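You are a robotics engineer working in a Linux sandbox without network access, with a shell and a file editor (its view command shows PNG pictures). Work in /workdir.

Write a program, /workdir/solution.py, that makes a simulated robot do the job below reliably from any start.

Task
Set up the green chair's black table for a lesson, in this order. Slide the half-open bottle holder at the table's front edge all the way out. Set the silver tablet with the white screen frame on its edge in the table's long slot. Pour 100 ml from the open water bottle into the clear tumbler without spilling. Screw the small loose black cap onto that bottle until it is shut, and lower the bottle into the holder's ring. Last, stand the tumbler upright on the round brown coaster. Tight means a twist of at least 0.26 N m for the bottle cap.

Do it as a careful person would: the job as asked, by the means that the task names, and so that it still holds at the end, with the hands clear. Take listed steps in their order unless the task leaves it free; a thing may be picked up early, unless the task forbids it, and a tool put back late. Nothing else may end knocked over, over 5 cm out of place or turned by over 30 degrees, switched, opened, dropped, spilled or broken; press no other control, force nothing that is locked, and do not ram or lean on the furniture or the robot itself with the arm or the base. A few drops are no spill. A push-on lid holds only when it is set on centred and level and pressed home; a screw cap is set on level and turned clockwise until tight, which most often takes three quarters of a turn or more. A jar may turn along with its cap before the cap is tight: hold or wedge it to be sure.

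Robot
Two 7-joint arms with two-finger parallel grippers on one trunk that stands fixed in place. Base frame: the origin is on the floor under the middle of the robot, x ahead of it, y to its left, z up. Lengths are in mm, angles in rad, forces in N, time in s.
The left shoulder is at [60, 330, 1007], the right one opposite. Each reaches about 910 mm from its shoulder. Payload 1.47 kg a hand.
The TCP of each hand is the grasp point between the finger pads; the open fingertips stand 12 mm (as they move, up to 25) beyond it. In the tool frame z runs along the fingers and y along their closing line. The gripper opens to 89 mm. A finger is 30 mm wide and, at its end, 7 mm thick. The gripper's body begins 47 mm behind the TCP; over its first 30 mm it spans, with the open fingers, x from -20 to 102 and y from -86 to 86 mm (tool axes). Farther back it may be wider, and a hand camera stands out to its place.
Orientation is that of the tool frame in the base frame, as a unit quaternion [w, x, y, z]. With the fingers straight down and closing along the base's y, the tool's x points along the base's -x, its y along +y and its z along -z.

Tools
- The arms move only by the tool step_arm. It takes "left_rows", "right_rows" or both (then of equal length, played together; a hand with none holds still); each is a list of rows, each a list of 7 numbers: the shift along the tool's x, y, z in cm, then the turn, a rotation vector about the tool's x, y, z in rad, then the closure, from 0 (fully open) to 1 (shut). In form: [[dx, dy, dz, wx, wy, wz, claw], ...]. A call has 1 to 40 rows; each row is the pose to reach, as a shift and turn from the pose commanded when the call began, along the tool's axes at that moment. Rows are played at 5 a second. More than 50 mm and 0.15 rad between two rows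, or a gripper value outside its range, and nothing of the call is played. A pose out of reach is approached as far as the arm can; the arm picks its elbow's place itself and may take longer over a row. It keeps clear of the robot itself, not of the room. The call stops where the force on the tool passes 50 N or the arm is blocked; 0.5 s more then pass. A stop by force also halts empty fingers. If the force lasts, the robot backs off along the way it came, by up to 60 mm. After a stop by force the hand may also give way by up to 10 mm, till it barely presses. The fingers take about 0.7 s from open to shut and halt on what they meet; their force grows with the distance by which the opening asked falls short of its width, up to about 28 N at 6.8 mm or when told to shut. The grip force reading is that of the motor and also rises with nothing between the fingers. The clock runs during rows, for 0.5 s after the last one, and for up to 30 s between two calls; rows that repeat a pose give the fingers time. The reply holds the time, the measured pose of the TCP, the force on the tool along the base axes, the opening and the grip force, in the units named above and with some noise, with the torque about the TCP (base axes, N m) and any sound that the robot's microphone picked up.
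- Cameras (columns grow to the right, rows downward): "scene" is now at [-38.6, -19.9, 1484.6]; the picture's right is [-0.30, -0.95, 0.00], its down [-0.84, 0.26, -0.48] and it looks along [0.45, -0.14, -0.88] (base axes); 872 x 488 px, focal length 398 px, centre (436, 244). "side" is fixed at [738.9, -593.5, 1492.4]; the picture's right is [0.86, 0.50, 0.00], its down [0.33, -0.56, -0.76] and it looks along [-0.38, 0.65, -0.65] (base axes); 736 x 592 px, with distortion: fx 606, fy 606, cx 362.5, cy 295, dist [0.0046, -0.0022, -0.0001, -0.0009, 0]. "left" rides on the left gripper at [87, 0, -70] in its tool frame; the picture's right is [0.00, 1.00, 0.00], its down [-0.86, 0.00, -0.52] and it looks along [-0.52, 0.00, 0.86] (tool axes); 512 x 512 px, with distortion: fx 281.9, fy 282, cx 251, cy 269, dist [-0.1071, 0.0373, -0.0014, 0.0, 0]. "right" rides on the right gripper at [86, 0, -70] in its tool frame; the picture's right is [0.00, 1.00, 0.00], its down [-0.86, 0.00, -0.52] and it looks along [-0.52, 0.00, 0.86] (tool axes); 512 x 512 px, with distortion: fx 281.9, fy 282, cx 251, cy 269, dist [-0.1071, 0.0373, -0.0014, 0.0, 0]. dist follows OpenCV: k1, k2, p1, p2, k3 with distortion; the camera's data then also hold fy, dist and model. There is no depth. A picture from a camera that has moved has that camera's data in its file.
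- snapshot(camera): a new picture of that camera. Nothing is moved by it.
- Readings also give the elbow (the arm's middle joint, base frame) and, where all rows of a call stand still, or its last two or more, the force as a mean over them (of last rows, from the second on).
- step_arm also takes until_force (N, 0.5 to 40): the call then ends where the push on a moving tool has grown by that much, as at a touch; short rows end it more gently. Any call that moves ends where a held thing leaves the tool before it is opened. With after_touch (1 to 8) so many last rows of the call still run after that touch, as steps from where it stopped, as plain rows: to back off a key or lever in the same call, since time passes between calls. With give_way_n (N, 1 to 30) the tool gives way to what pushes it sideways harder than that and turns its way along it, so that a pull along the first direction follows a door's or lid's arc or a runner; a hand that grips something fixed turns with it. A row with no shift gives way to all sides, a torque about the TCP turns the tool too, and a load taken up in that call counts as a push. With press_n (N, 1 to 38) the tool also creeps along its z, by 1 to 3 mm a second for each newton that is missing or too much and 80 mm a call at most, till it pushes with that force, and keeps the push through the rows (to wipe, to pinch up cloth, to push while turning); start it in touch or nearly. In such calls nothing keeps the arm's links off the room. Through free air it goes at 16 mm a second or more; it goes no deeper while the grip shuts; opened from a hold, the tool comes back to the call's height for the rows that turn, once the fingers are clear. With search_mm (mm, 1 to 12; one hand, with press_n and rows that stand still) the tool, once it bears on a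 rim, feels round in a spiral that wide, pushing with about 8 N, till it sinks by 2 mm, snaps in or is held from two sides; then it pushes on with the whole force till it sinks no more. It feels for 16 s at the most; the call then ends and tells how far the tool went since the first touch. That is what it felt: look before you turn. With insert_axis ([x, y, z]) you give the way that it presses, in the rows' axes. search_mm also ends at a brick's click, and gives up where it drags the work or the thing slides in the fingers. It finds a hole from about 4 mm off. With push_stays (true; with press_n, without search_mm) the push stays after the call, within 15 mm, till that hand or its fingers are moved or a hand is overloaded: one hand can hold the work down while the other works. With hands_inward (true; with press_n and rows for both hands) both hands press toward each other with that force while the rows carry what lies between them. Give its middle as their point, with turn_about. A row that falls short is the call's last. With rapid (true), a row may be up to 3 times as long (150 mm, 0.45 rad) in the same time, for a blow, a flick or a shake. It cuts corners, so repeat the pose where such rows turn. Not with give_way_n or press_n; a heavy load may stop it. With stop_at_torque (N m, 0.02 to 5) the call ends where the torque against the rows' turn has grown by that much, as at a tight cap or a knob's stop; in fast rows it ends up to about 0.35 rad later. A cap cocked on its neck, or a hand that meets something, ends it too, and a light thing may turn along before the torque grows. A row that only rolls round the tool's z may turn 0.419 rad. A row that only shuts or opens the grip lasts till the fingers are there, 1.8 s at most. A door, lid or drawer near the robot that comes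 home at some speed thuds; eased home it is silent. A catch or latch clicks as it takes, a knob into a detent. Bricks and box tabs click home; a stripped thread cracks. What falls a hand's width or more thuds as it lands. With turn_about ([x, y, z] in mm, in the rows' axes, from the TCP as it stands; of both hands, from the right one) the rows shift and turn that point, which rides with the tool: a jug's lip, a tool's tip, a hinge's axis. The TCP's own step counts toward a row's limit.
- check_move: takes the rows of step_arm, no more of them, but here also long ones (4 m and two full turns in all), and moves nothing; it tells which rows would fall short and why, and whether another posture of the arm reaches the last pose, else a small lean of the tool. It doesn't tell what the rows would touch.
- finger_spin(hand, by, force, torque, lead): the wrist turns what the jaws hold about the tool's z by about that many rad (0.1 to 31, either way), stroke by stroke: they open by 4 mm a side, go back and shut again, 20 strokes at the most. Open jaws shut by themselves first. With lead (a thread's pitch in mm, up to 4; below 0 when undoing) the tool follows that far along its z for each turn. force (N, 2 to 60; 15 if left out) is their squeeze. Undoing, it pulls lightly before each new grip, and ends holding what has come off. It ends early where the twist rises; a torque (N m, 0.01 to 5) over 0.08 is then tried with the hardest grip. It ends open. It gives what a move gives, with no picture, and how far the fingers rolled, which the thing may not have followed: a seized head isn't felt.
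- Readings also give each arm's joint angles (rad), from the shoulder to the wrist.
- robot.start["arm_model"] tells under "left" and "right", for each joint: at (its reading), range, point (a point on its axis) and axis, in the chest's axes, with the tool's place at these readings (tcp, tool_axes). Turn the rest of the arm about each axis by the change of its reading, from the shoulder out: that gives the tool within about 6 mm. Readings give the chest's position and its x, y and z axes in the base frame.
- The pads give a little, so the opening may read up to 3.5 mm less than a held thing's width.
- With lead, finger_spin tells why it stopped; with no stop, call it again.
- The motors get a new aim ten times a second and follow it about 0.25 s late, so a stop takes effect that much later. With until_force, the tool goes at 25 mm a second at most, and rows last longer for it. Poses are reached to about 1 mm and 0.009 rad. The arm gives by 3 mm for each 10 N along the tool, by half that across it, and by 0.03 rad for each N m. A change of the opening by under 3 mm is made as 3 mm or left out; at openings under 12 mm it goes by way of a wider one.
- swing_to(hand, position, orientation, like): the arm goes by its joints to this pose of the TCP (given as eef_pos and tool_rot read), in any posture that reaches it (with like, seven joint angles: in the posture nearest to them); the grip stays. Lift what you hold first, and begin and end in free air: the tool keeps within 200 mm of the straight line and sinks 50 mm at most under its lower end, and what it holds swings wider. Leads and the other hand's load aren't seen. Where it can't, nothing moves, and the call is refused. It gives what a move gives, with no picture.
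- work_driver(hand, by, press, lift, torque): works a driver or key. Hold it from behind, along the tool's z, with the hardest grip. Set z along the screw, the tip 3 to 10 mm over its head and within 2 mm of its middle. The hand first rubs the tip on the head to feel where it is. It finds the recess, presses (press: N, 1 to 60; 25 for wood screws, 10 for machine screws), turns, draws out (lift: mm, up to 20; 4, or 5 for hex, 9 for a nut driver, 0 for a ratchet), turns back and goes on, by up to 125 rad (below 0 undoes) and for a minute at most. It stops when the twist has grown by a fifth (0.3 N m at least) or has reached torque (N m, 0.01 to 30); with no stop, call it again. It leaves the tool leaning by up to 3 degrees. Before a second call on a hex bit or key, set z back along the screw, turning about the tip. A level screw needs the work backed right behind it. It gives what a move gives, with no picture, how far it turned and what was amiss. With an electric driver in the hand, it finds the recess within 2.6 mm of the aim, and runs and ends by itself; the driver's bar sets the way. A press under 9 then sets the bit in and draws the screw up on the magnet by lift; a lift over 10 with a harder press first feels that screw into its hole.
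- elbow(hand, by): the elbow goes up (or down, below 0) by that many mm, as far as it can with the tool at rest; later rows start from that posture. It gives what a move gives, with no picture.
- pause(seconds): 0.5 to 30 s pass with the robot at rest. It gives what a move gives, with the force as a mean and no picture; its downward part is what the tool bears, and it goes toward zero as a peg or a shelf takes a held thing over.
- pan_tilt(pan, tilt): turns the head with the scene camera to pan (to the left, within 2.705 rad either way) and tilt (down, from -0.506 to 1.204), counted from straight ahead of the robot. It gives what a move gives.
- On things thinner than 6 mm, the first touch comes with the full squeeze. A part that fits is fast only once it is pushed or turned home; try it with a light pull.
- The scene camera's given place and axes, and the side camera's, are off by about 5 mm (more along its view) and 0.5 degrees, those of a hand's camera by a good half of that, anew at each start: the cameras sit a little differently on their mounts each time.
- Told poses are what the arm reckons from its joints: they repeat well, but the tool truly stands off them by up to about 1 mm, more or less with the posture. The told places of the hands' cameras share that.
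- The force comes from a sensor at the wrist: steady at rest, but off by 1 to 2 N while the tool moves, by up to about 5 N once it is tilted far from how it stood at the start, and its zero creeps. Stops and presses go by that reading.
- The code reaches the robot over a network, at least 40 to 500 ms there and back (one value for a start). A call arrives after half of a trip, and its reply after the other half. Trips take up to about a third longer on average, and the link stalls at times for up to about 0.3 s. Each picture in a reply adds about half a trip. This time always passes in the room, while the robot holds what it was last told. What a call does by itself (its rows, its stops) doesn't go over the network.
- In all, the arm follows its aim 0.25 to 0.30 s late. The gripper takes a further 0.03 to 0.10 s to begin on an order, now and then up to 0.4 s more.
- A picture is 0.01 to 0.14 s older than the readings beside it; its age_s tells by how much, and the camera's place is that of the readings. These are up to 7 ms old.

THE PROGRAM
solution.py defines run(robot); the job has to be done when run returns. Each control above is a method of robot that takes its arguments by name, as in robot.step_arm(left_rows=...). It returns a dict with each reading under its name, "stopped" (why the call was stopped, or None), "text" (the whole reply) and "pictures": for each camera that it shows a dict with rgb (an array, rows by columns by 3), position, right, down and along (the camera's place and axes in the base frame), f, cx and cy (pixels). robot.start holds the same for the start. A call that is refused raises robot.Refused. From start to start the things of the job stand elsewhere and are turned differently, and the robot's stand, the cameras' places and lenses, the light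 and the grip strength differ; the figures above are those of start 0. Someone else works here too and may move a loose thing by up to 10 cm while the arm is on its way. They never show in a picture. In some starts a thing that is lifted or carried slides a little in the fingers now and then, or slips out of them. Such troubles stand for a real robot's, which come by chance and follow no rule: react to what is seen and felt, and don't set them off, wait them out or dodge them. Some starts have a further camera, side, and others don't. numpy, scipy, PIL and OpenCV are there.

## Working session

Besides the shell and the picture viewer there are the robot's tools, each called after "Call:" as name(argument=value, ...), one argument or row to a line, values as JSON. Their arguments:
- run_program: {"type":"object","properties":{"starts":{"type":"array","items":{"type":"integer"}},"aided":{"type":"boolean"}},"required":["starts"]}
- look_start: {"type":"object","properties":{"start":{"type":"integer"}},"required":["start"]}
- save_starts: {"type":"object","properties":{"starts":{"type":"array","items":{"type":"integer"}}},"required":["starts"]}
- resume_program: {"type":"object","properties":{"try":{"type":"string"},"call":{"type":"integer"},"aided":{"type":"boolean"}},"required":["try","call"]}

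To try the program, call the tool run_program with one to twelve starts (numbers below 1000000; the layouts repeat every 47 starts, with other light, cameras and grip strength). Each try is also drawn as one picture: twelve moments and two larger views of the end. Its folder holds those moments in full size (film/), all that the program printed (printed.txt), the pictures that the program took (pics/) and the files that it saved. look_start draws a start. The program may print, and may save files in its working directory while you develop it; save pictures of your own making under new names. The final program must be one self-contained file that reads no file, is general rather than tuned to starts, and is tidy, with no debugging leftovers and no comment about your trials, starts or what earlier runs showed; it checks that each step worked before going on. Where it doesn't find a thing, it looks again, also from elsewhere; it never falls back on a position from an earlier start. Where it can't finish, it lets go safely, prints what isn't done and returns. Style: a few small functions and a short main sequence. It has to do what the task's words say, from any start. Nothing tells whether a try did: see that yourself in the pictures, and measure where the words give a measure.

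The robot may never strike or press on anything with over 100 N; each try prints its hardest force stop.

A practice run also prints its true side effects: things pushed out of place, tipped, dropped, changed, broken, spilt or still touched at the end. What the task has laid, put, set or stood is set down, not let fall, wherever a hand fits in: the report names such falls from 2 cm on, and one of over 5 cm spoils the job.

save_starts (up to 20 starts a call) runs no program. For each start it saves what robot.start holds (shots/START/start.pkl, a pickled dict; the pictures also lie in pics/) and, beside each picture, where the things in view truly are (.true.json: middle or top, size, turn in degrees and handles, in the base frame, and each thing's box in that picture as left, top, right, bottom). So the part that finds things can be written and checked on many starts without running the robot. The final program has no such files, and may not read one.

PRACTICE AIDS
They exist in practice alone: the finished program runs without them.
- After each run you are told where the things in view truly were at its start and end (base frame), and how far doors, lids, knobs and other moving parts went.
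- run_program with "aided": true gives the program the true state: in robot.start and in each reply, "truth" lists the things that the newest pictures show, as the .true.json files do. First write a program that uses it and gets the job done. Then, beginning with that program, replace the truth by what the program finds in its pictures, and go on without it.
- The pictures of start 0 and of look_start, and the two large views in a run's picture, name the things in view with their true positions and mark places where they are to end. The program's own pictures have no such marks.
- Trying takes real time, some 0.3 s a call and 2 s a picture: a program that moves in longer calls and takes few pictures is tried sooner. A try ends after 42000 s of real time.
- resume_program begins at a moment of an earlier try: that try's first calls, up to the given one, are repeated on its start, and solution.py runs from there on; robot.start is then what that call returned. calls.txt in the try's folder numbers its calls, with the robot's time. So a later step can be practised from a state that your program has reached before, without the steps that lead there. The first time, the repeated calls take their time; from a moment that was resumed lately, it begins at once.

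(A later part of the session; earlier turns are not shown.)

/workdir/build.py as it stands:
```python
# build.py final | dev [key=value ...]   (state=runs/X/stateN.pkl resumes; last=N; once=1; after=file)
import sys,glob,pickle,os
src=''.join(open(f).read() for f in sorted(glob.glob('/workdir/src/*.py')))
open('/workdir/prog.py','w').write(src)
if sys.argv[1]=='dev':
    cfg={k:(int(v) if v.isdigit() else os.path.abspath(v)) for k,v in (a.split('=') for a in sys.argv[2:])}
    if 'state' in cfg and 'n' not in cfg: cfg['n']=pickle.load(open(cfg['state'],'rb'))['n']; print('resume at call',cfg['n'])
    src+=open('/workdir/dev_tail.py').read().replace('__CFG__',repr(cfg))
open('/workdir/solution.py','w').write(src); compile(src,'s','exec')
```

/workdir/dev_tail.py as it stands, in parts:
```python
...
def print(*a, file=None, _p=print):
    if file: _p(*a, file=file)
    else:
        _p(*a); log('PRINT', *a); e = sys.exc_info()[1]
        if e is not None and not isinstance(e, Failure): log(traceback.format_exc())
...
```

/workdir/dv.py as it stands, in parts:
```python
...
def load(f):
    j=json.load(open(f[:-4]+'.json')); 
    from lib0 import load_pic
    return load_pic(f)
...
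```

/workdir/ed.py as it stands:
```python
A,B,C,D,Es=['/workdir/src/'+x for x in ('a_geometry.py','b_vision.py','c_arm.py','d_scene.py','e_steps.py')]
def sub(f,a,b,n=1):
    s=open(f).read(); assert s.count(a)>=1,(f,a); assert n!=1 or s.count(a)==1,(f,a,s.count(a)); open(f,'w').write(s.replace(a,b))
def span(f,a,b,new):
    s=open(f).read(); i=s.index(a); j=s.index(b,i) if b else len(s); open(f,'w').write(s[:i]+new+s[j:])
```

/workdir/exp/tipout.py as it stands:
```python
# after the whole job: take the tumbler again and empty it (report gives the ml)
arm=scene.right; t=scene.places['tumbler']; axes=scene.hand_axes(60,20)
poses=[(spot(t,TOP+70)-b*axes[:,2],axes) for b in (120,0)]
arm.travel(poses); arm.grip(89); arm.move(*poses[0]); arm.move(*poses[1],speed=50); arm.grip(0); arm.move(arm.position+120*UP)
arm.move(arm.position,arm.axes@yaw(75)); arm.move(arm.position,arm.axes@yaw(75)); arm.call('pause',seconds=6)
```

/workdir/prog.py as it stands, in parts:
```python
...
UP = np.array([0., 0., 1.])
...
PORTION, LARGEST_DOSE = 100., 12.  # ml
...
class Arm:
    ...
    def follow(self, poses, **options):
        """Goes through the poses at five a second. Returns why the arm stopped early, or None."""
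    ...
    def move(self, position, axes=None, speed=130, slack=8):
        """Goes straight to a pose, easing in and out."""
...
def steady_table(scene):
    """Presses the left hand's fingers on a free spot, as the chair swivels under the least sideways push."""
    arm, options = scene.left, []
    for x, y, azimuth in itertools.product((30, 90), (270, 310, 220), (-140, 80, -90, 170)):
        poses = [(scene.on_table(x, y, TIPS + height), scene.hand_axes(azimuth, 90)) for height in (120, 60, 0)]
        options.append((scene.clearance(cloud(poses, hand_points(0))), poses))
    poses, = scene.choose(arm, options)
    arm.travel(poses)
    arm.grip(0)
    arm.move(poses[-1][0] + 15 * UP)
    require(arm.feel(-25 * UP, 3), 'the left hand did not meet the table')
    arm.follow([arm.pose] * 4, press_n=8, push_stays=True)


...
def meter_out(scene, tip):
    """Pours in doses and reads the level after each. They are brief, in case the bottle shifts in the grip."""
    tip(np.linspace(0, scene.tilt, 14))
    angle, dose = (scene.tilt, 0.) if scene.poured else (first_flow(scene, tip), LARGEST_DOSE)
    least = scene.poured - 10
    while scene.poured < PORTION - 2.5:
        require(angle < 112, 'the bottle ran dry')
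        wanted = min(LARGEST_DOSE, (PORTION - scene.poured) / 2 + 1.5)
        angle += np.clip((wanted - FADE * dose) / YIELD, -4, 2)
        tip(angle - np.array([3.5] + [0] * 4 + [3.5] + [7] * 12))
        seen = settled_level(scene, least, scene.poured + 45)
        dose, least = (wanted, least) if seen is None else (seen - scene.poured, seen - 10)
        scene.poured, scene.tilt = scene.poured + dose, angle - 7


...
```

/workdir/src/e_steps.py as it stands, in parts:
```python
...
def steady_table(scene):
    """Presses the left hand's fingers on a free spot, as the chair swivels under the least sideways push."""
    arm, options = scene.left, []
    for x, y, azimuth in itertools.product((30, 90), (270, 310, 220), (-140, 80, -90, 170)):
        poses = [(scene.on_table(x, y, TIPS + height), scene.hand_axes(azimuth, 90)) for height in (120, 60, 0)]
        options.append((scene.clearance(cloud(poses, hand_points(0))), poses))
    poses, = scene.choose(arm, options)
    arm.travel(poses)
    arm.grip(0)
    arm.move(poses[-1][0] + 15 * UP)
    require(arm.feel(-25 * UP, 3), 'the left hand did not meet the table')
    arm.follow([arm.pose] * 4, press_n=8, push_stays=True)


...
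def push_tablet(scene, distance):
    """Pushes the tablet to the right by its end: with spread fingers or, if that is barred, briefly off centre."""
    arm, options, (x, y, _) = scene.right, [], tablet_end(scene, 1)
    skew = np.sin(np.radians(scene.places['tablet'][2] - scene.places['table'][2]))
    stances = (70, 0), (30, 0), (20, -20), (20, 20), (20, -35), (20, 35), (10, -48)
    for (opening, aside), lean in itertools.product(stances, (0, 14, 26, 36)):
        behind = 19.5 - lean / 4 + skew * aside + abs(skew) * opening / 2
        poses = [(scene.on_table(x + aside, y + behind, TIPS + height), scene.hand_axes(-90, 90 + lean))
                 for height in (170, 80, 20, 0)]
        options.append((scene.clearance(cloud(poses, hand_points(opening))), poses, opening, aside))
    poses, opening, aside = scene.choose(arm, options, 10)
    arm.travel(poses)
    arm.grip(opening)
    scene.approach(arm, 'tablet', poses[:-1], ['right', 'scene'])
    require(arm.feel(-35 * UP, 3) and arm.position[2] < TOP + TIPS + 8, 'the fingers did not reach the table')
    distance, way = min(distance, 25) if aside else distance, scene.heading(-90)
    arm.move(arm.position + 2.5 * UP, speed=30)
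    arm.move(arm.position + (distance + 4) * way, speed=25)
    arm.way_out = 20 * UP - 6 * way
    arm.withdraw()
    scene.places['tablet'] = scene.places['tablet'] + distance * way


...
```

Call:
run_program(
  starts=[337,156,329,117,119,204],
  aided=true,
)

```text
start 337: the program ran to its end; ended at 737 s after 360 calls; force stops 0; side effects: glass tipped; spilled 98 ml or g; glass is still touched; something was spilt; picture: runs/043_start337/film.png
truly, at the start (base frame, mm): green chair bottle holder middle [351.0, 114.0, 759.0], slid to 60.0 (shut 0.0, open 102.0); tablet middle [502.0, -220.0, 775.0], turned -180.0 degrees; green chair tablet slot top [364.0, -135.0, 757.0], turned -89.0 degrees; water bottle middle [559.0, -10.0, 857.0], turned -1.0 degrees; tumbler middle [435.0, 75.0, 816.0], turned -71.0 degrees; green chair bottle holder ring top [326.0, 113.0, 710.0], turned -89.0 degrees; coaster middle [639.0, -235.0, 773.0], turned 13.0 degrees; bottle cap middle [520.0, 100.0, 777.0], turned -90.0 degrees; green chair holder stirrup middle [344.0, 114.0, 724.0], turned to -37.1 degrees (shut -90.0, open 0.0); green chair table middle [548.0, -71.0, 761.0], turned to -0.0 degrees (shut 0.0, open 268.0)
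truly, at the end (base frame, mm): green chair bottle holder middle [312.0, 94.0, 759.0], slid to 102.0 (shut 0.0, open 102.0); tablet middle [385.0, -195.0, 826.0], turned -11.0 degrees; green chair tablet slot top [380.0, -151.0, 757.0], turned -86.0 degrees; water bottle middle [290.0, 91.0, 797.0], turned 123.0 degrees; tumbler middle [653.0, -221.0, 972.0], turned -167.0 degrees; coaster middle [659.0, -238.0, 773.0], turned 15.0 degrees; green chair table middle [560.0, -79.0, 761.0], turned to -0.0 degrees (shut 0.0, open 268.0); green chair table bracket middle [651.0, 104.0, 741.0], turned to 2.6 degrees (shut 0.0, open -100.0); bottle cap middle [290.0, 91.0, 880.0], turned -121.0 degrees
truly, parts that move: green chair bottle holder slides from 0 (shut) to 102 (open) mm: 60 at the start, 60 to 102 on the way, 102 at the end; green chair holder stirrup turns from -90 (shut) to 0 (open) degrees: -37.1 at the start, -37.1 to 0 on the way, -0 at the end; green chair table turns from 0 (shut) to 268 (open) degrees: -0 at the start, -0 to -0 on the way, -0 at the end; green chair table bracket turns from 0 (shut) to -100 (open) degrees: 0 at the start, 0 to 2.6 on the way, 2.6 at the end; silver tablet power button slides from 0 (shut) to 0 (open) mm: -0 at the start, -0 to -0 on the way, -0 at the end; green chair swing arm turns from 0 (shut) to -75 (open) degrees: 0.1 at the start, 0.1 to 0.1 on the way, 0.1 at the end
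poured 99

start 156: the program ran to its end; ended at 708 s after 364 calls; force stops 0; side effects: glass tipped; spilled 97 ml or g; glass is still touched; something was spilt; picture: runs/043_start156/film.png
truly, at the start (base frame, mm): green chair bottle holder middle [351.0, 164.0, 759.0], slid to 60.0 (shut 0.0, open 102.0); tablet middle [500.0, -170.0, 775.0], turned -179.0 degrees; green chair tablet slot top [364.0, -85.0, 757.0], turned -89.0 degrees; water bottle middle [564.0, 14.0, 857.0], turned 178.0 degrees; tumbler middle [439.0, 63.0, 816.0], turned -111.0 degrees; green chair bottle holder ring top [326.0, 164.0, 710.0], turned -89.0 degrees; coaster middle [637.0, -242.0, 773.0], turned 79.0 degrees; bottle cap middle [520.0, 150.0, 777.0], turned -90.0 degrees; green chair holder stirrup middle [344.0, 164.0, 724.0], turned to -37.1 degrees (shut -90.0, open 0.0)
truly, at the end (base frame, mm): green chair bottle holder middle [309.0, 162.0, 759.0], slid to 101.9 (shut 0.0, open 102.0); tablet middle [368.0, -130.0, 826.0], turned -12.0 degrees; green chair tablet slot top [365.0, -86.0, 757.0], turned -88.0 degrees; water bottle middle [282.0, 162.0, 797.0], turned -59.0 degrees; tumbler middle [635.0, -225.0, 971.0], turned -140.0 degrees; coaster middle [637.0, -243.0, 773.0], turned 79.0 degrees; green chair table middle [549.0, -22.0, 761.0], turned to -0.0 degrees (shut 0.0, open 268.0); bottle cap middle [282.0, 162.0, 880.0], turned 178.0 degrees
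truly, parts that move: green chair bottle holder slides from 0 (shut) to 102 (open) mm: 60 at the start, 60 to 102 on the way, 101.9 at the end; green chair holder stirrup turns from -90 (shut) to 0 (open) degrees: -37.1 at the start, -37.1 to 0 on the way, -0 at the end; green chair table turns from 0 (shut) to 268 (open) degrees: -0 at the start, -0 to -0 on the way, -0 at the end; green chair table bracket turns from 0 (shut) to -100 (open) degrees: 0 at the start, 0 to 0.1 on the way, 0.1 at the end; silver tablet power button slides from 0 (shut) to 0 (open) mm: -0 at the start, -0 to -0 on the way, -0 at the end; green chair swing arm turns from 0 (shut) to -75 (open) degrees: 0.1 at the start, 0 to 0.1 on the way, 0 at the end
poured 98

start 329: the program ran to its end; ended at 561 s after 329 calls; force stops 0; side effects: glass tipped; spilled 96 ml or g; glass is still touched; something was spilt; picture: runs/043_start329/film.png
truly, at the start (base frame, mm): green chair bottle holder middle [301.0, 164.0, 759.0], slid to 60.0 (shut 0.0, open 102.0); tablet middle [452.0, -170.0, 775.0], turned -180.0 degrees; green chair tablet slot top [315.0, -85.0, 757.0], turned -89.0 degrees; water bottle middle [489.0, 46.0, 857.0], turned -97.0 degrees; tumbler middle [605.0, 143.0, 816.0], turned 125.0 degrees; green chair bottle holder ring top [276.0, 163.0, 710.0], turned -89.0 degrees; coaster middle [653.0, -83.0, 773.0], turned -95.0 degrees; green chair table middle [498.0, -21.0, 761.0], turned to -0.0 degrees (shut 0.0, open 268.0); bottle cap middle [470.0, 150.0, 777.0], turned -90.0 degrees
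truly, at the end (base frame, mm): green chair bottle holder middle [259.0, 164.0, 759.0], slid to 102.0 (shut 0.0, open 102.0); tablet middle [318.0, -128.0, 826.0], turned -13.0 degrees; green chair tablet slot top [315.0, -84.0, 757.0], turned -89.0 degrees; water bottle middle [235.0, 166.0, 797.0], turned 25.0 degrees; tumbler middle [651.0, -65.0, 972.0], turned 5.0 degrees; green chair bottle holder ring top [235.0, 163.0, 710.0], turned -89.0 degrees; coaster middle [654.0, -83.0, 773.0], turned -95.0 degrees; green chair table middle [499.0, -20.0, 761.0], turned to -0.0 degrees (shut 0.0, open 268.0); silver tablet power button middle [315.0, -50.0, 894.0], slid to -0.0 (shut 0.0, open 0.0); bottle cap middle [235.0, 166.0, 880.0], turned -108.0 degrees
truly, parts that move: green chair bottle holder slides from 0 (shut) to 102 (open) mm: 60 at the start, 60 to 102 on the way, 102 at the end; green chair table turns from 0 (shut) to 268 (open) degrees: -0 at the start, -0 to -0 on the way, -0 at the end; green chair table bracket turns from 0 (shut) to -100 (open) degrees: 0 at the start, 0 to 0.1 on the way, 0.1 at the end; green chair holder stirrup turns from -90 (shut) to 0 (open) degrees: -37.1 at the start, -37.1 to 0 on the way, -0 at the end; silver tablet power button slides from 0 (shut) to 0 (open) mm: -0 at the start, -0 to -0 on the way, -0 at the end; green chair swing arm turns from 0 (shut) to -75 (open) degrees: -0.1 at the start, -0.1 to -0.1 on the way, -0.1 at the end
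poured 98

start 117: the program ran to its end; ended at 588 s after 340 calls; force stops 0; side effects: glass tipped; spilled 100 ml or g; glass is still touched; something was spilt; picture: runs/043_start117/film.png
truly, at the start (base frame, mm): green chair bottle holder middle [401.0, 164.0, 759.0], slid to 60.0 (shut 0.0, open 102.0); tablet middle [551.0, -170.0, 776.0], turned -180.0 degrees; green chair tablet slot top [415.0, -85.0, 757.0], turned -89.0 degrees; water bottle middle [625.0, 6.0, 857.0], turned -121.0 degrees; tumbler middle [725.0, 193.0, 816.0], turned -31.0 degrees; green chair bottle holder ring top [376.0, 163.0, 710.0], turned -89.0 degrees; coaster middle [668.0, -118.0, 773.0], turned -107.0 degrees; bottle cap middle [570.0, 150.0, 777.0], turned -90.0 degrees; green chair holder stirrup middle [394.0, 164.0, 724.0], turned to -37.1 degrees (shut -90.0, open 0.0); green chair table middle [598.0, -21.0, 761.0], turned to -0.0 degrees (shut 0.0, open 268.0)
truly, at the end (base frame, mm): green chair bottle holder middle [359.0, 161.0, 759.0], slid to 102.0 (shut 0.0, open 102.0); tablet middle [419.0, -131.0, 826.0], turned -12.0 degrees; green chair tablet slot top [415.0, -86.0, 757.0], turned -88.0 degrees; water bottle middle [334.0, 164.0, 797.0], turned 17.0 degrees; tumbler middle [665.0, -123.0, 971.0], turned 165.0 degrees; green chair bottle holder ring top [334.0, 161.0, 710.0], turned -88.0 degrees; coaster middle [669.0, -142.0, 773.0], turned -86.0 degrees; green chair table middle [598.0, -22.0, 761.0], turned to -0.0 degrees (shut 0.0, open 268.0); bottle cap middle [333.0, 164.0, 880.0], turned -139.0 degrees
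truly, parts that move: green chair bottle holder slides from 0 (shut) to 102 (open) mm: 60 at the start, 60 to 102 on the way, 102 at the end; green chair holder stirrup turns from -90 (shut) to 0 (open) degrees: -37.1 at the start, -37.1 to 0 on the way, -0 at the end; green chair table turns from 0 (shut) to 268 (open) degrees: -0 at the start, -0 to -0 on the way, -0 at the end; green chair table bracket turns from 0 (shut) to -100 (open) degrees: 0 at the start, 0 to 0.1 on the way, 0.1 at the end; silver tablet power button slides from 0 (shut) to 0 (open) mm: -0 at the start, -0 to -0 on the way, -0 at the end; green chair swing arm turns from 0 (shut) to -75 (open) degrees: 0.1 at the start, 0.1 to 0.1 on the way, 0.1 at the end
poured 99

start 119: the program ran to its end; ended at 636 s after 373 calls; force stops 0; side effects: glass tipped; spilled 101 ml or g; glass is still touched; something was spilt; picture: runs/043_start119/film.png
truly, at the start (base frame, mm): green chair bottle holder middle [351.0, 164.0, 759.0], slid to 60.0 (shut 0.0, open 102.0); tablet middle [500.0, -170.0, 775.0], turned -179.0 degrees; green chair tablet slot top [364.0, -85.0, 757.0], turned -89.0 degrees; water bottle middle [524.0, 39.0, 857.0], turned -71.0 degrees; tumbler middle [643.0, -7.0, 816.0], turned 173.0 degrees; green chair bottle holder ring top [326.0, 164.0, 710.0], turned -89.0 degrees; coaster middle [648.0, -221.0, 773.0], turned -131.0 degrees; bottle cap middle [520.0, 150.0, 777.0], turned -90.0 degrees; green chair table middle [548.0, -21.0, 761.0], turned to -0.0 degrees (shut 0.0, open 268.0); green chair holder stirrup middle [344.0, 164.0, 724.0], turned to -37.1 degrees (shut -90.0, open 0.0)
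truly, at the end (base frame, mm): green chair bottle holder middle [309.0, 162.0, 759.0], slid to 102.0 (shut 0.0, open 102.0); tablet middle [369.0, -130.0, 826.0], turned -11.0 degrees; green chair tablet slot top [365.0, -86.0, 757.0], turned -88.0 degrees; water bottle middle [286.0, 163.0, 797.0], turned 66.0 degrees; tumbler middle [644.0, -199.0, 972.0], turned -38.0 degrees; green chair bottle holder ring top [284.0, 161.0, 710.0], turned -88.0 degrees; coaster middle [649.0, -222.0, 773.0], turned -131.0 degrees; green chair table middle [548.0, -22.0, 761.0], turned to -0.0 degrees (shut 0.0, open 268.0); bottle cap middle [286.0, 163.0, 880.0], turned -161.0 degrees
truly, parts that move: green chair bottle holder slides from 0 (shut) to 102 (open) mm: 60 at the start, 60 to 102 on the way, 102 at the end; green chair table turns from 0 (shut) to 268 (open) degrees: -0 at the start, -0 to -0 on the way, -0 at the end; green chair holder stirrup turns from -90 (shut) to 0 (open) degrees: -37.1 at the start, -37.1 to 0 on the way, -0 at the end; silver tablet power button slides from 0 (shut) to 0 (open) mm: -0 at the start, -0 to -0 on the way, -0 at the end; green chair table bracket turns from 0 (shut) to -100 (open) degrees: 0.1 at the start, 0.1 to 0.1 on the way, 0.1 at the end
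Could not pour the water: the right hand finds no room.
poured 102

start 204: the program ran to its end; ended at 799 s after 404 calls; force stops 0; side effects: glass tipped; spilled 100 ml or g; glass is still touched; something was spilt; picture: runs/043_start204/film.png
truly, at the start (base frame, mm): green chair bottle holder middle [301.0, 214.0, 759.0], slid to 60.0 (shut 0.0, open 102.0); tablet middle [449.0, -119.0, 776.0], turned -179.0 degrees; green chair tablet slot top [315.0, -35.0, 757.0], turned -89.0 degrees; water bottle middle [485.0, 66.0, 857.0], turned -165.0 degrees; tumbler middle [582.0, 69.0, 816.0], turned 0.0 degrees; green chair bottle holder ring top [276.0, 213.0, 710.0], turned -89.0 degrees; coaster middle [560.0, -108.0, 773.0], turned -39.0 degrees; bottle cap middle [470.0, 200.0, 777.0], turned -90.0 degrees; green chair table middle [498.0, 29.0, 761.0], turned to -0.0 degrees (shut 0.0, open 268.0); green chair holder stirrup middle [294.0, 214.0, 724.0], turned to -37.1 degrees (shut -90.0, open 0.0)
truly, at the end (base frame, mm): green chair bottle holder middle [259.0, 212.0, 759.0], slid to 102.0 (shut 0.0, open 102.0); tablet middle [318.0, -80.0, 826.0], turned -12.0 degrees; green chair tablet slot top [315.0, -36.0, 757.0], turned -88.0 degrees; water bottle middle [236.0, 212.0, 797.0], turned -101.0 degrees; tumbler middle [559.0, -118.0, 972.0], turned 134.0 degrees; coaster middle [562.0, -135.0, 773.0], turned -18.0 degrees; green chair table middle [499.0, 29.0, 761.0], turned to -0.0 degrees (shut 0.0, open 268.0); silver tablet power button middle [315.0, -2.0, 894.0], slid to -0.0 (shut 0.0, open 0.0); bottle cap middle [236.0, 212.0, 880.0], turned -120.0 degrees
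truly, parts that move: green chair bottle holder slides from 0 (shut) to 102 (open) mm: 60 at the start, 60 to 102 on the way, 102 at the end; green chair table turns from 0 (shut) to 268 (open) degrees: -0 at the start, -0 to -0 on the way, -0 at the end; green chair holder stirrup turns from -90 (shut) to 0 (open) degrees: -37.1 at the start, -37.1 to 0 on the way, -0 at the end; green chair table bracket turns from 0 (shut) to -100 (open) degrees: 0 at the start, 0 to 0.1 on the way, 0.1 at the end; silver tablet power button slides from 0 (shut) to 0 (open) mm: -0 at the start, -0 to -0 on the way, -0 at the end; green chair swing arm turns from 0 (shut) to -75 (open) degrees: 0 at the start, 0 to 0 on the way, 0 at the end; silver tablet volume down button slides from 0 (shut) to 0 (open) mm: -0 at the start, -0 to -0 on the way, -0 at the end
Could not pour the water: the bottle has slid down.
Could not pour the water: the right hand finds no room.
poured 104
```

```bash
cd /workdir; python anom.py 043 330 | sed 's/#[0-9]* tumbler \[[^]]*\] <module>.move;\?//g'; python - <<'E'
import pickle,numpy as np
np.set_printoptions(suppress=True,precision=2,linewidth=200)
for run in ('043_start337','042_start337','043_start156'):
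    P=pickle.load(open(f'runs/{run}/pics.pkl','rb')); print(run)
    print('  slot',[(n,T['green chair tablet slot'].get('top')[:2]) for n,c,T in P['pics'] if 36<n<70 and 'green chair tablet slot' in T and c=='scene'])
    for x in P['calls']:
        if 43<=x['n']<=60 and x['name']!='snapshot': print(' ',x['n'],x['name'][:5],round(x['time']),'L',x['left_eef_pos'],x['left_ft_force'],x['left_ft_torque'] if x['n']<48 else '',x['kw'].get('press_n',''))
E
```

```text
start117 None 19.7 19.0 33.5 34.3 40.0 40.0 73.0 59.9 59.9 69.2 69.2 96.2 82.7 82.8 107.4 94.0 94.0 99.2 99.2 roll8.70 | err table [0.4, -4.9]; #59 coaster [ 0. -24. 0.] push_tablet/move; see tumbler llll span 130 score 0.40/0.40 NO; see cap llll span 130 score 0.21/0.40 NO; err coaster [-2.5, 5.5];   
start119 None 18.1 20.5 27.7 26.9 45.6 45.6 66.4 64.7 77.3 78.2 98.4 88.5 87.6 97.9 97.1 102.3 101.5 roll8.90 | Could not pour the water: the right hand finds no room.; err coaster [-2.0, 5.3]; err coaster [-2.8, 8.6]; err coaster [-1.8, 5.8];   
start156 None 18.7 19.4 21.8 22.6 62.8 51.5 50.7 55.6 55.6 68.8 68.8 93.0 80.7 81.4 90.0 90.8 98.5 97.7 roll8.88 | see coaster llll span 130 score 0.34/0.40 NO;   
start204 None 36.9 35.4 38.5 37.8 55.6 47.5 48.3 61.4 62.3 73.9 74.6 85.8 87.4 94.9 91.8 91.8 102.9 103.6 roll8.72 | #59 coaster [ 1. -27. 0.] push_tablet/move; Could not pour the water: the bottle has slid down.; see coaster llll span 130 score 0.26/0.40 NO; Could not pour the water: the right hand finds no room.; see coaster llll span 130 score 0.31/0.40 NO;  
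start329 None 0.0 None None 18.5 18.5 25.6 26.4 39.9 39.1 68.1 55.2 56.0 66.9 66.8 91.6 80.2 77.7 80.9 81.0 103.4 90.9 90.2 98.7 97.8 roll8.90 | see coaster llll span 130 score 0.18/0.40 NO; #254 bottle cap [-1. 0. -8.] screw_cap_on/seat_cap;   
start337 None 41.5 43.1 43.1 44.7 52.0 48.8 48.0 62.1 61.2 73.9 77.9 74.8 75.5 85.0 85.8 99.6 98.7 roll8.90 | err table [-3.9, 4.8]; #228 REFUSED swing_to it found no way there; nothing moved; see coaster llll span 130 score 0.40/0.40 NO; #281 bottle cap [-1. -1. -8.] screw_cap_on/seat_cap; err coaster [-2.5, 4.8];   #359 tumbler [10. 3. 19.] <module>/mo
043_start337
  slot [(40, [364.0, -136.0]), (49, [366.0, -138.0]), (52, [367.0, -139.0]), (55, [369.0, -141.0]), (65, [379.0, -150.0])]
  43 step_ 84 L [384.9, 174.7, 809.1] [0.1, 0.3, 0.1] [-0.05, 0.02, 0.0] 
  44 step_ 86 L [385.1, 175.7, 794.2] [-0.1, 0.3, 0.3] [-0.04, 0.0, 0.01] 
  45 step_ 88 L [385.6, 174.8, 794.0] [0.0, 0.2, 0.8] [-0.02, 0.0, 0.0] 8
  46 swing 92 L [385.9, 174.5, 794.0] [-2.7, 2.0, 9.5] [-0.08, 0.06, -0.05] 
  47 step_ 94 L [385.9, 174.3, 794.0] [-0.2, 0.6, 4.0] [-0.06, 0.01, -0.02] 
  50 step_ 98 L [385.7, 174.5, 794.0] [-0.5, -0.5, 1.6]  
  53 step_ 103 L [385.5, 175.5, 794.0] [-5.1, 3.3, 11.5]  
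  56 step_ 107 L [385.2, 175.1, 794.0] [-5.7, 3.2, 12.9]  
  57 step_ 110 L [385.2, 175.3, 794.0] [-5.4, 3.3, 12.0]  
  58 step_ 112 L [385.3, 175.1, 794.0] [-0.3, 0.5, 1.4]  
  59 step_ 116 L [385.3, 175.4, 794.0] [-5.8, 3.5, 12.6]  
  60 step_ 119 L [384.9, 174.9, 794.1] [-5.7, 3.4, 12.7]  
042_start337
  slot [(40, [364.0, -136.0]), (49, [368.0, -140.0]), (52, [370.0, -142.0]), (55, [370.0, -142.0]), (65, [371.0, -143.0])]
  43 step_ 85 L [385.1, 174.5, 809.2] [0.1, 0.2, 0.2] [-0.02, 0.01, 0.01] 
  44 step_ 87 L [385.6, 175.0, 794.3] [-0.2, 0.1, 0.9] [-0.03, 0.0, 0.01] 
  45 step_ 89 L [385.3, 175.5, 794.3] [0.1, 0.4, 0.8] [-0.04, 0.01, 0.01] 8
  46 swing 92 L [385.6, 175.2, 794.2] [-5.3, 3.3, 11.6] [-0.12, 0.09, -0.06] 
  47 step_ 94 L [385.2, 175.2, 794.2] [-1.9, -0.1, 3.8] [-0.05, 0.02, -0.03] 
  50 step_ 97 L [385.8, 174.9, 794.2] [-0.5, -0.7, 2.4]  
  53 step_ 102 L [386.3, 175.0, 793.9] [-0.1, 0.4, 3.8]  
  56 step_ 106 L [386.3, 174.9, 793.8] [-4.7, 3.1, 14.7]  
  57 step_ 109 L [386.4, 174.9, 793.8] [-2.9, 1.6, 9.9]  
  58 step_ 110 L [386.4, 174.8, 793.9] [0.2, 0.5, 3.5]  
  59 step_ 115 L [386.4, 174.7, 793.9] [-3.1, 1.5, 10.1]  
  60 step_ 116 L [386.5, 174.7, 793.9] [-3.2, 1.6, 10.9]  
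043_start156
  slot [(40, [364.0, -85.0]), (49, [365.0, -86.0]), (52, [365.0, -86.0]), (55, [365.0, -86.0]), (65, [365.0, -86.0])]
  43 step_ 80 L [387.2, 186.5, 808.6] [0.2, -0.1, -0.4] [0.02, 0.03, 0.01] 
  44 step_ 82 L [387.3, 186.4, 793.8] [-0.4, -0.1, -0.1] [0.01, -0.08, 0.0] 
  45 step_ 84 L [387.4, 186.3, 793.8] [-3.6, 1.4, 7.3] [0.04, -0.02, 0.0] 8
  46 swing 87 L [387.5, 186.2, 793.7] [-4.6, 1.6, 10.1] [0.1, 0.03, 0.0] 
  47 step_ 89 L [387.5, 186.2, 793.8] [-3.5, 1.1, 7.6] [0.07, -0.02, 0.01] 
  50 step_ 92 L [387.5, 186.1, 793.8] [-3.5, 1.0, 7.4]  
  53 step_ 96 L [387.6, 186.0, 793.8] [-3.4, 1.2, 7.4]  
  56 step_ 99 L [387.6, 185.9, 793.7] [-3.9, 1.2, 8.8]  
  57 step_ 102 L [387.7, 185.9, 793.8] [-3.6, 1.1, 7.3]  
  58 step_ 103 L [387.7, 185.9, 793.8] [-3.2, 1.4, 7.3]  
  59 step_ 108 L [387.9, 185.7, 793.7] [-3.2, 1.1, 7.2]  
  60 step_ 109 L [387.9, 185.6, 793.7] [-3.5, 0.9, 7.1]  
```

```bash
cd /workdir && python - <<'E'
from ed import *
sub(Es,"    arm.follow([arm.pose] * 4, press_n=8, push_stays=True)\n","    arm.follow([(arm.position - 2.5 * UP, arm.axes)] * 2)  # the arm's give makes this a steady push\n")
sub(Es,"while scene.poured < PORTION - 2.5:","while scene.poured < PORTION - 2:")
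E
python build.py dev state=runs/043_start337/state2.pkl last=2
```

```text
resume at call 36
```

Call:
resume_program(
  try="043_start337",
  call=36,
  aided=true,
)

```text
start 337: the program ran to its end; ended at 178 s after 59 calls; force stops 0; side effects: none; picture: runs/044_start337/film.png
truly, at the start (base frame, mm): green chair bottle holder middle [351.0, 114.0, 759.0], slid to 60.0 (shut 0.0, open 102.0); tablet middle [502.0, -220.0, 775.0], turned -180.0 degrees; green chair tablet slot top [364.0, -135.0, 757.0], turned -89.0 degrees; water bottle middle [559.0, -10.0, 857.0], turned -1.0 degrees; tumbler middle [435.0, 75.0, 816.0], turned -71.0 degrees; green chair bottle holder ring top [326.0, 113.0, 710.0], turned -89.0 degrees; coaster middle [639.0, -235.0, 773.0], turned 13.0 degrees; bottle cap middle [520.0, 100.0, 777.0], turned -90.0 degrees; green chair holder stirrup middle [344.0, 114.0, 724.0], turned to -37.1 degrees (shut -90.0, open 0.0); green chair table middle [548.0, -71.0, 761.0], turned to -0.0 degrees (shut 0.0, open 268.0)
truly, at the end (base frame, mm): green chair bottle holder middle [309.0, 111.0, 759.0], slid to 102.0 (shut 0.0, open 102.0); tablet middle [368.0, -181.0, 826.0], turned -12.0 degrees; green chair tablet slot top [365.0, -136.0, 757.0], turned -88.0 degrees; water bottle middle [559.0, -11.0, 857.0], turned -1.0 degrees; tumbler middle [435.0, 73.0, 816.0], turned -71.0 degrees; green chair bottle holder ring top [284.0, 111.0, 710.0], turned -88.0 degrees; coaster middle [640.0, -236.0, 773.0], turned 13.0 degrees; silver tablet volume up button middle [368.0, -237.0, 894.0], slid to -0.0 (shut 0.0, open 0.0); silver tablet volume down button middle [367.0, -215.0, 894.0], slid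 to -0.0 (shut 0.0, open 0.0); silver tablet power button middle [365.0, -103.0, 894.0], slid to -0.0 (shut 0.0, open 0.0); bottle cap middle [520.0, 99.0, 777.0], turned -90.0 degrees; green chair table middle [548.0, -72.0, 761.0], turned to -0.0 degrees (shut 0.0, open 268.0); green chair table bracket middle [647.0, 107.0, 741.0], turned to 0.1 degrees (shut 0.0, open -100.0); green chair holder stirrup middle [284.0, 111.0, 718.0], turned to -0.0 degrees (shut -90.0, open 0.0)
truly, parts that move: green chair bottle holder slides from 0 (shut) to 102 (open) mm: 60 at the start, 60 to 102 on the way, 102 at the end; green chair holder stirrup turns from -90 (shut) to 0 (open) degrees: -37.1 at the start, -37.1 to 0 on the way, -0 at the end; green chair table turns from 0 (shut) to 268 (open) degrees: -0 at the start, -0 to -0 on the way, -0 at the end; green chair table bracket turns from 0 (shut) to -100 (open) degrees: 0 at the start, 0 to 0.1 on the way, 0.1 at the end; silver tablet power button slides from 0 (shut) to 0 (open) mm: -0 at the start, -0 to -0 on the way, -0 at the end; silver tablet volume up button slides from 0 (shut) to 0 (open) mm: -0 at the start, -0 to -0 on the way, -0 at the end; silver tablet volume down button slides from 0 (shut) to 0 (open) mm: -0 at the start, -0 to -0 on the way, -0 at the end
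poured 0
```

```bash
cd /workdir && python - <<'E'
import pickle
P=pickle.load(open('runs/044_start337/pics.pkl','rb'))
for x in P['calls']:
    if 43<=x['n']<=68 and x['name']!='snapshot': print(x['n'],x['left_eef_pos'][2],x['left_ft_force'],end='; ')
E
python build.py final && awk 'length>120' solution.py | wc -l
```

```text
43 808.9 [-0.2, 0.1, 0.3]; 44 793.9 [0.3, 0.3, 1.5]; 45 793.9 [-4.5, 2.5, 10.5]; 46 793.9 [-3.7, 2.0, 9.8]; 47 793.9 [-3.5, 1.8, 9.5]; 50 793.9 [-3.2, 1.5, 9.5]; 53 794.0 [-3.0, 1.6, 9.6]; 56 794.0 [-2.6, 1.4, 9.1]; 57 794.0 [0.2, 0.1, 0.5]; 58 794.0 [0.0, 0.5, 0.5]; 59 794.0 [-0.1, 0.4, 0.7]; 60 794.0 [-0.1, 0.3, 0.7]; 61 794.0 [0.0, 0.4, 0.4]; 62 794.0 [-0.6, 0.4, 2.1]; 63 794.0 [-0.2, 0.3, 0.5]; 66 1060.1 [0.1, 0.4, 0.3]; 67 1079.5 [-0.5, 0.4, 0.7]; 68 1079.8 [-0.3, 0.5, 0.9]; 0
```

```bash
cd /workdir && python - <<'E'
from ed import *
sub(Es,"    arm.follow([(arm.position - 2.5 * UP, arm.axes)] * 2)  # the arm's give makes this a steady push\n","")
sub(Es,'"""Presses the left hand\'s fingers on a free spot, as the chair swivels under the least sideways push."""','"""Sets the left hand\'s fingers on a free spot, as the chair swivels under the least sideways push."""')
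sub(Es,"""    arm.move(arm.position + 2.5 * UP, speed=30)
""","""    arm.move(arm.position + 2.5 * UP, speed=30)
    scene.left.follow([(scene.left.position - 2.3 * UP, scene.left.axes)] * 2)  # the arm's give makes a steady hold
""")
E
python build.py dev; sed -n '/^def steady_table/,/^def check_tablet_stands/p' src/e_steps.py
```

```text
def steady_table(scene):
    """Sets the left hand's fingers on a free spot, as the chair swivels under the least sideways push."""
    arm, options = scene.left, []
    for x, y, azimuth in itertools.product((30, 90), (270, 310, 220), (-140, 80, -90, 170)):
        poses = [(scene.on_table(x, y, TIPS + height), scene.hand_axes(azimuth, 90)) for height in (120, 60, 0)]
        options.append((scene.clearance(cloud(poses, hand_points(0))), poses))
    poses, = scene.choose(arm, options)
    arm.travel(poses)
    arm.grip(0)
    arm.move(poses[-1][0] + 15 * UP)
    require(arm.feel(-25 * UP, 3), 'the left hand did not meet the table')


def tablet_end(scene, side):
    """The middle of the lying tablet's left (1) or right (-1) end, in the table's frame."""
    tablet = scene.places['tablet']
    return scene.in_table(spot(tablet, 0) + side * TABLET_LENGTH / 2 * heading(tablet[2] + 90))


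def push_tablet(scene, distance):
    """Pushes the tablet to the right by its end: with spread fingers or, if that is barred, briefly off centre."""
    arm, options, (x, y, _) = scene.right, [], tablet_end(scene, 1)
    skew = np.sin(np.radians(scene.places['tablet'][2] - scene.places['table'][2]))
    stances = (70, 0), (30, 0), (20, -20), (20, 20), (20, -35), (20, 35), (10, -48)
    for (opening, aside), lean in itertools.product(stances, (0, 14, 26, 36)):
        behind = 19.5 - lean / 4 + skew * aside + abs(skew) * opening / 2
        poses = [(scene.on_table(x + aside, y + behind, TIPS + height), scene.hand_axes(-90, 90 + lean))
                 for height in (170, 80, 20, 0)]
        options.append((scene.clearance(cloud(poses, hand_points(opening))), poses, opening, aside))
    poses, opening, aside = scene.choose(arm, options, 10)
    arm.travel(poses)
    arm.grip(opening)
    scene.approach(arm, 'tablet', poses[:-1], ['right', 'scene'])
    require(arm.feel(-35 * UP, 3) and arm.position[2] < TOP + TIPS + 8, 'the fingers did not reach the table')
    distance, way = min(distance, 25) if aside else distance, scene.heading(-90)
    arm.move(arm.position + 2.5 * UP, speed=30)
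    scene.left.follow([(scene.left.position - 2.3 * UP, scene.left.axes)] * 2)  # the arm's give makes a steady hold
    arm.move(arm.position + (distance + 4) * way, speed=25)
    arm.way_out = 20 * UP - 6 * way
    arm.withdraw()
    scene.places['tablet'] = scene.places['tablet'] + distance * way


def overhang_tablet(scene):
    """Slides the tablet's end out over the table's right edge: only a little if it would drag the coaster along."""
    for pushes in range(6):
        scene.overlook(scene.right, (90, -110), (140, -100), 0)
        views = scene.look('right', 'scene')
        scene.track_table(views)
        if not scene.confirm('tablet', views):
            scene.find('tablet', views)
        scene.recognise('coaster', views, scene.places['coaster'], 60, .35)
        x, y, _ = scene.in_table(scene.places['coaster']) - scene.in_table(scene.places['tablet'])
        on_coaster = abs(x) < TABLET_WIDTH / 2 + 54 and abs(y) < TABLET_LENGTH / 2 + 50
        distance = tablet_end(scene, -1)[1] - RIGHT_EDGE + (32 + 4 * scene.misses if on_coaster else 66)
        if distance < 4 + 2 * pushes * (not on_coaster):
            scene.left.withdraw()
            return
        if scene.left.position[2] > TOP + 50:
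            steady_table(scene)
        push_tablet(scene, distance)
    raise Failure('the tablet does not slide')


def check_tablet_stands(scene, y):
```

```bash
cd /workdir && wc -l src/*.py && ls runs | tail -30
```

```text
  139 src/a_geometry.py
  142 src/b_vision.py
  193 src/c_arm.py
  224 src/d_scene.py
  519 src/e_steps.py
 1217 total
040_start264
040_start265
040_start267
040_start268
040_start269
040_start270
040_start271
040_start272
040_start273
040_start274
041_start329
041_start330
041_start331
041_start332
041_start333
041_start334
041_start335
041_start336
041_start337
041_start338
042_start156
042_start329
042_start337
043_start117
043_start119
043_start156
043_start204
043_start329
043_start337
044_start337
```

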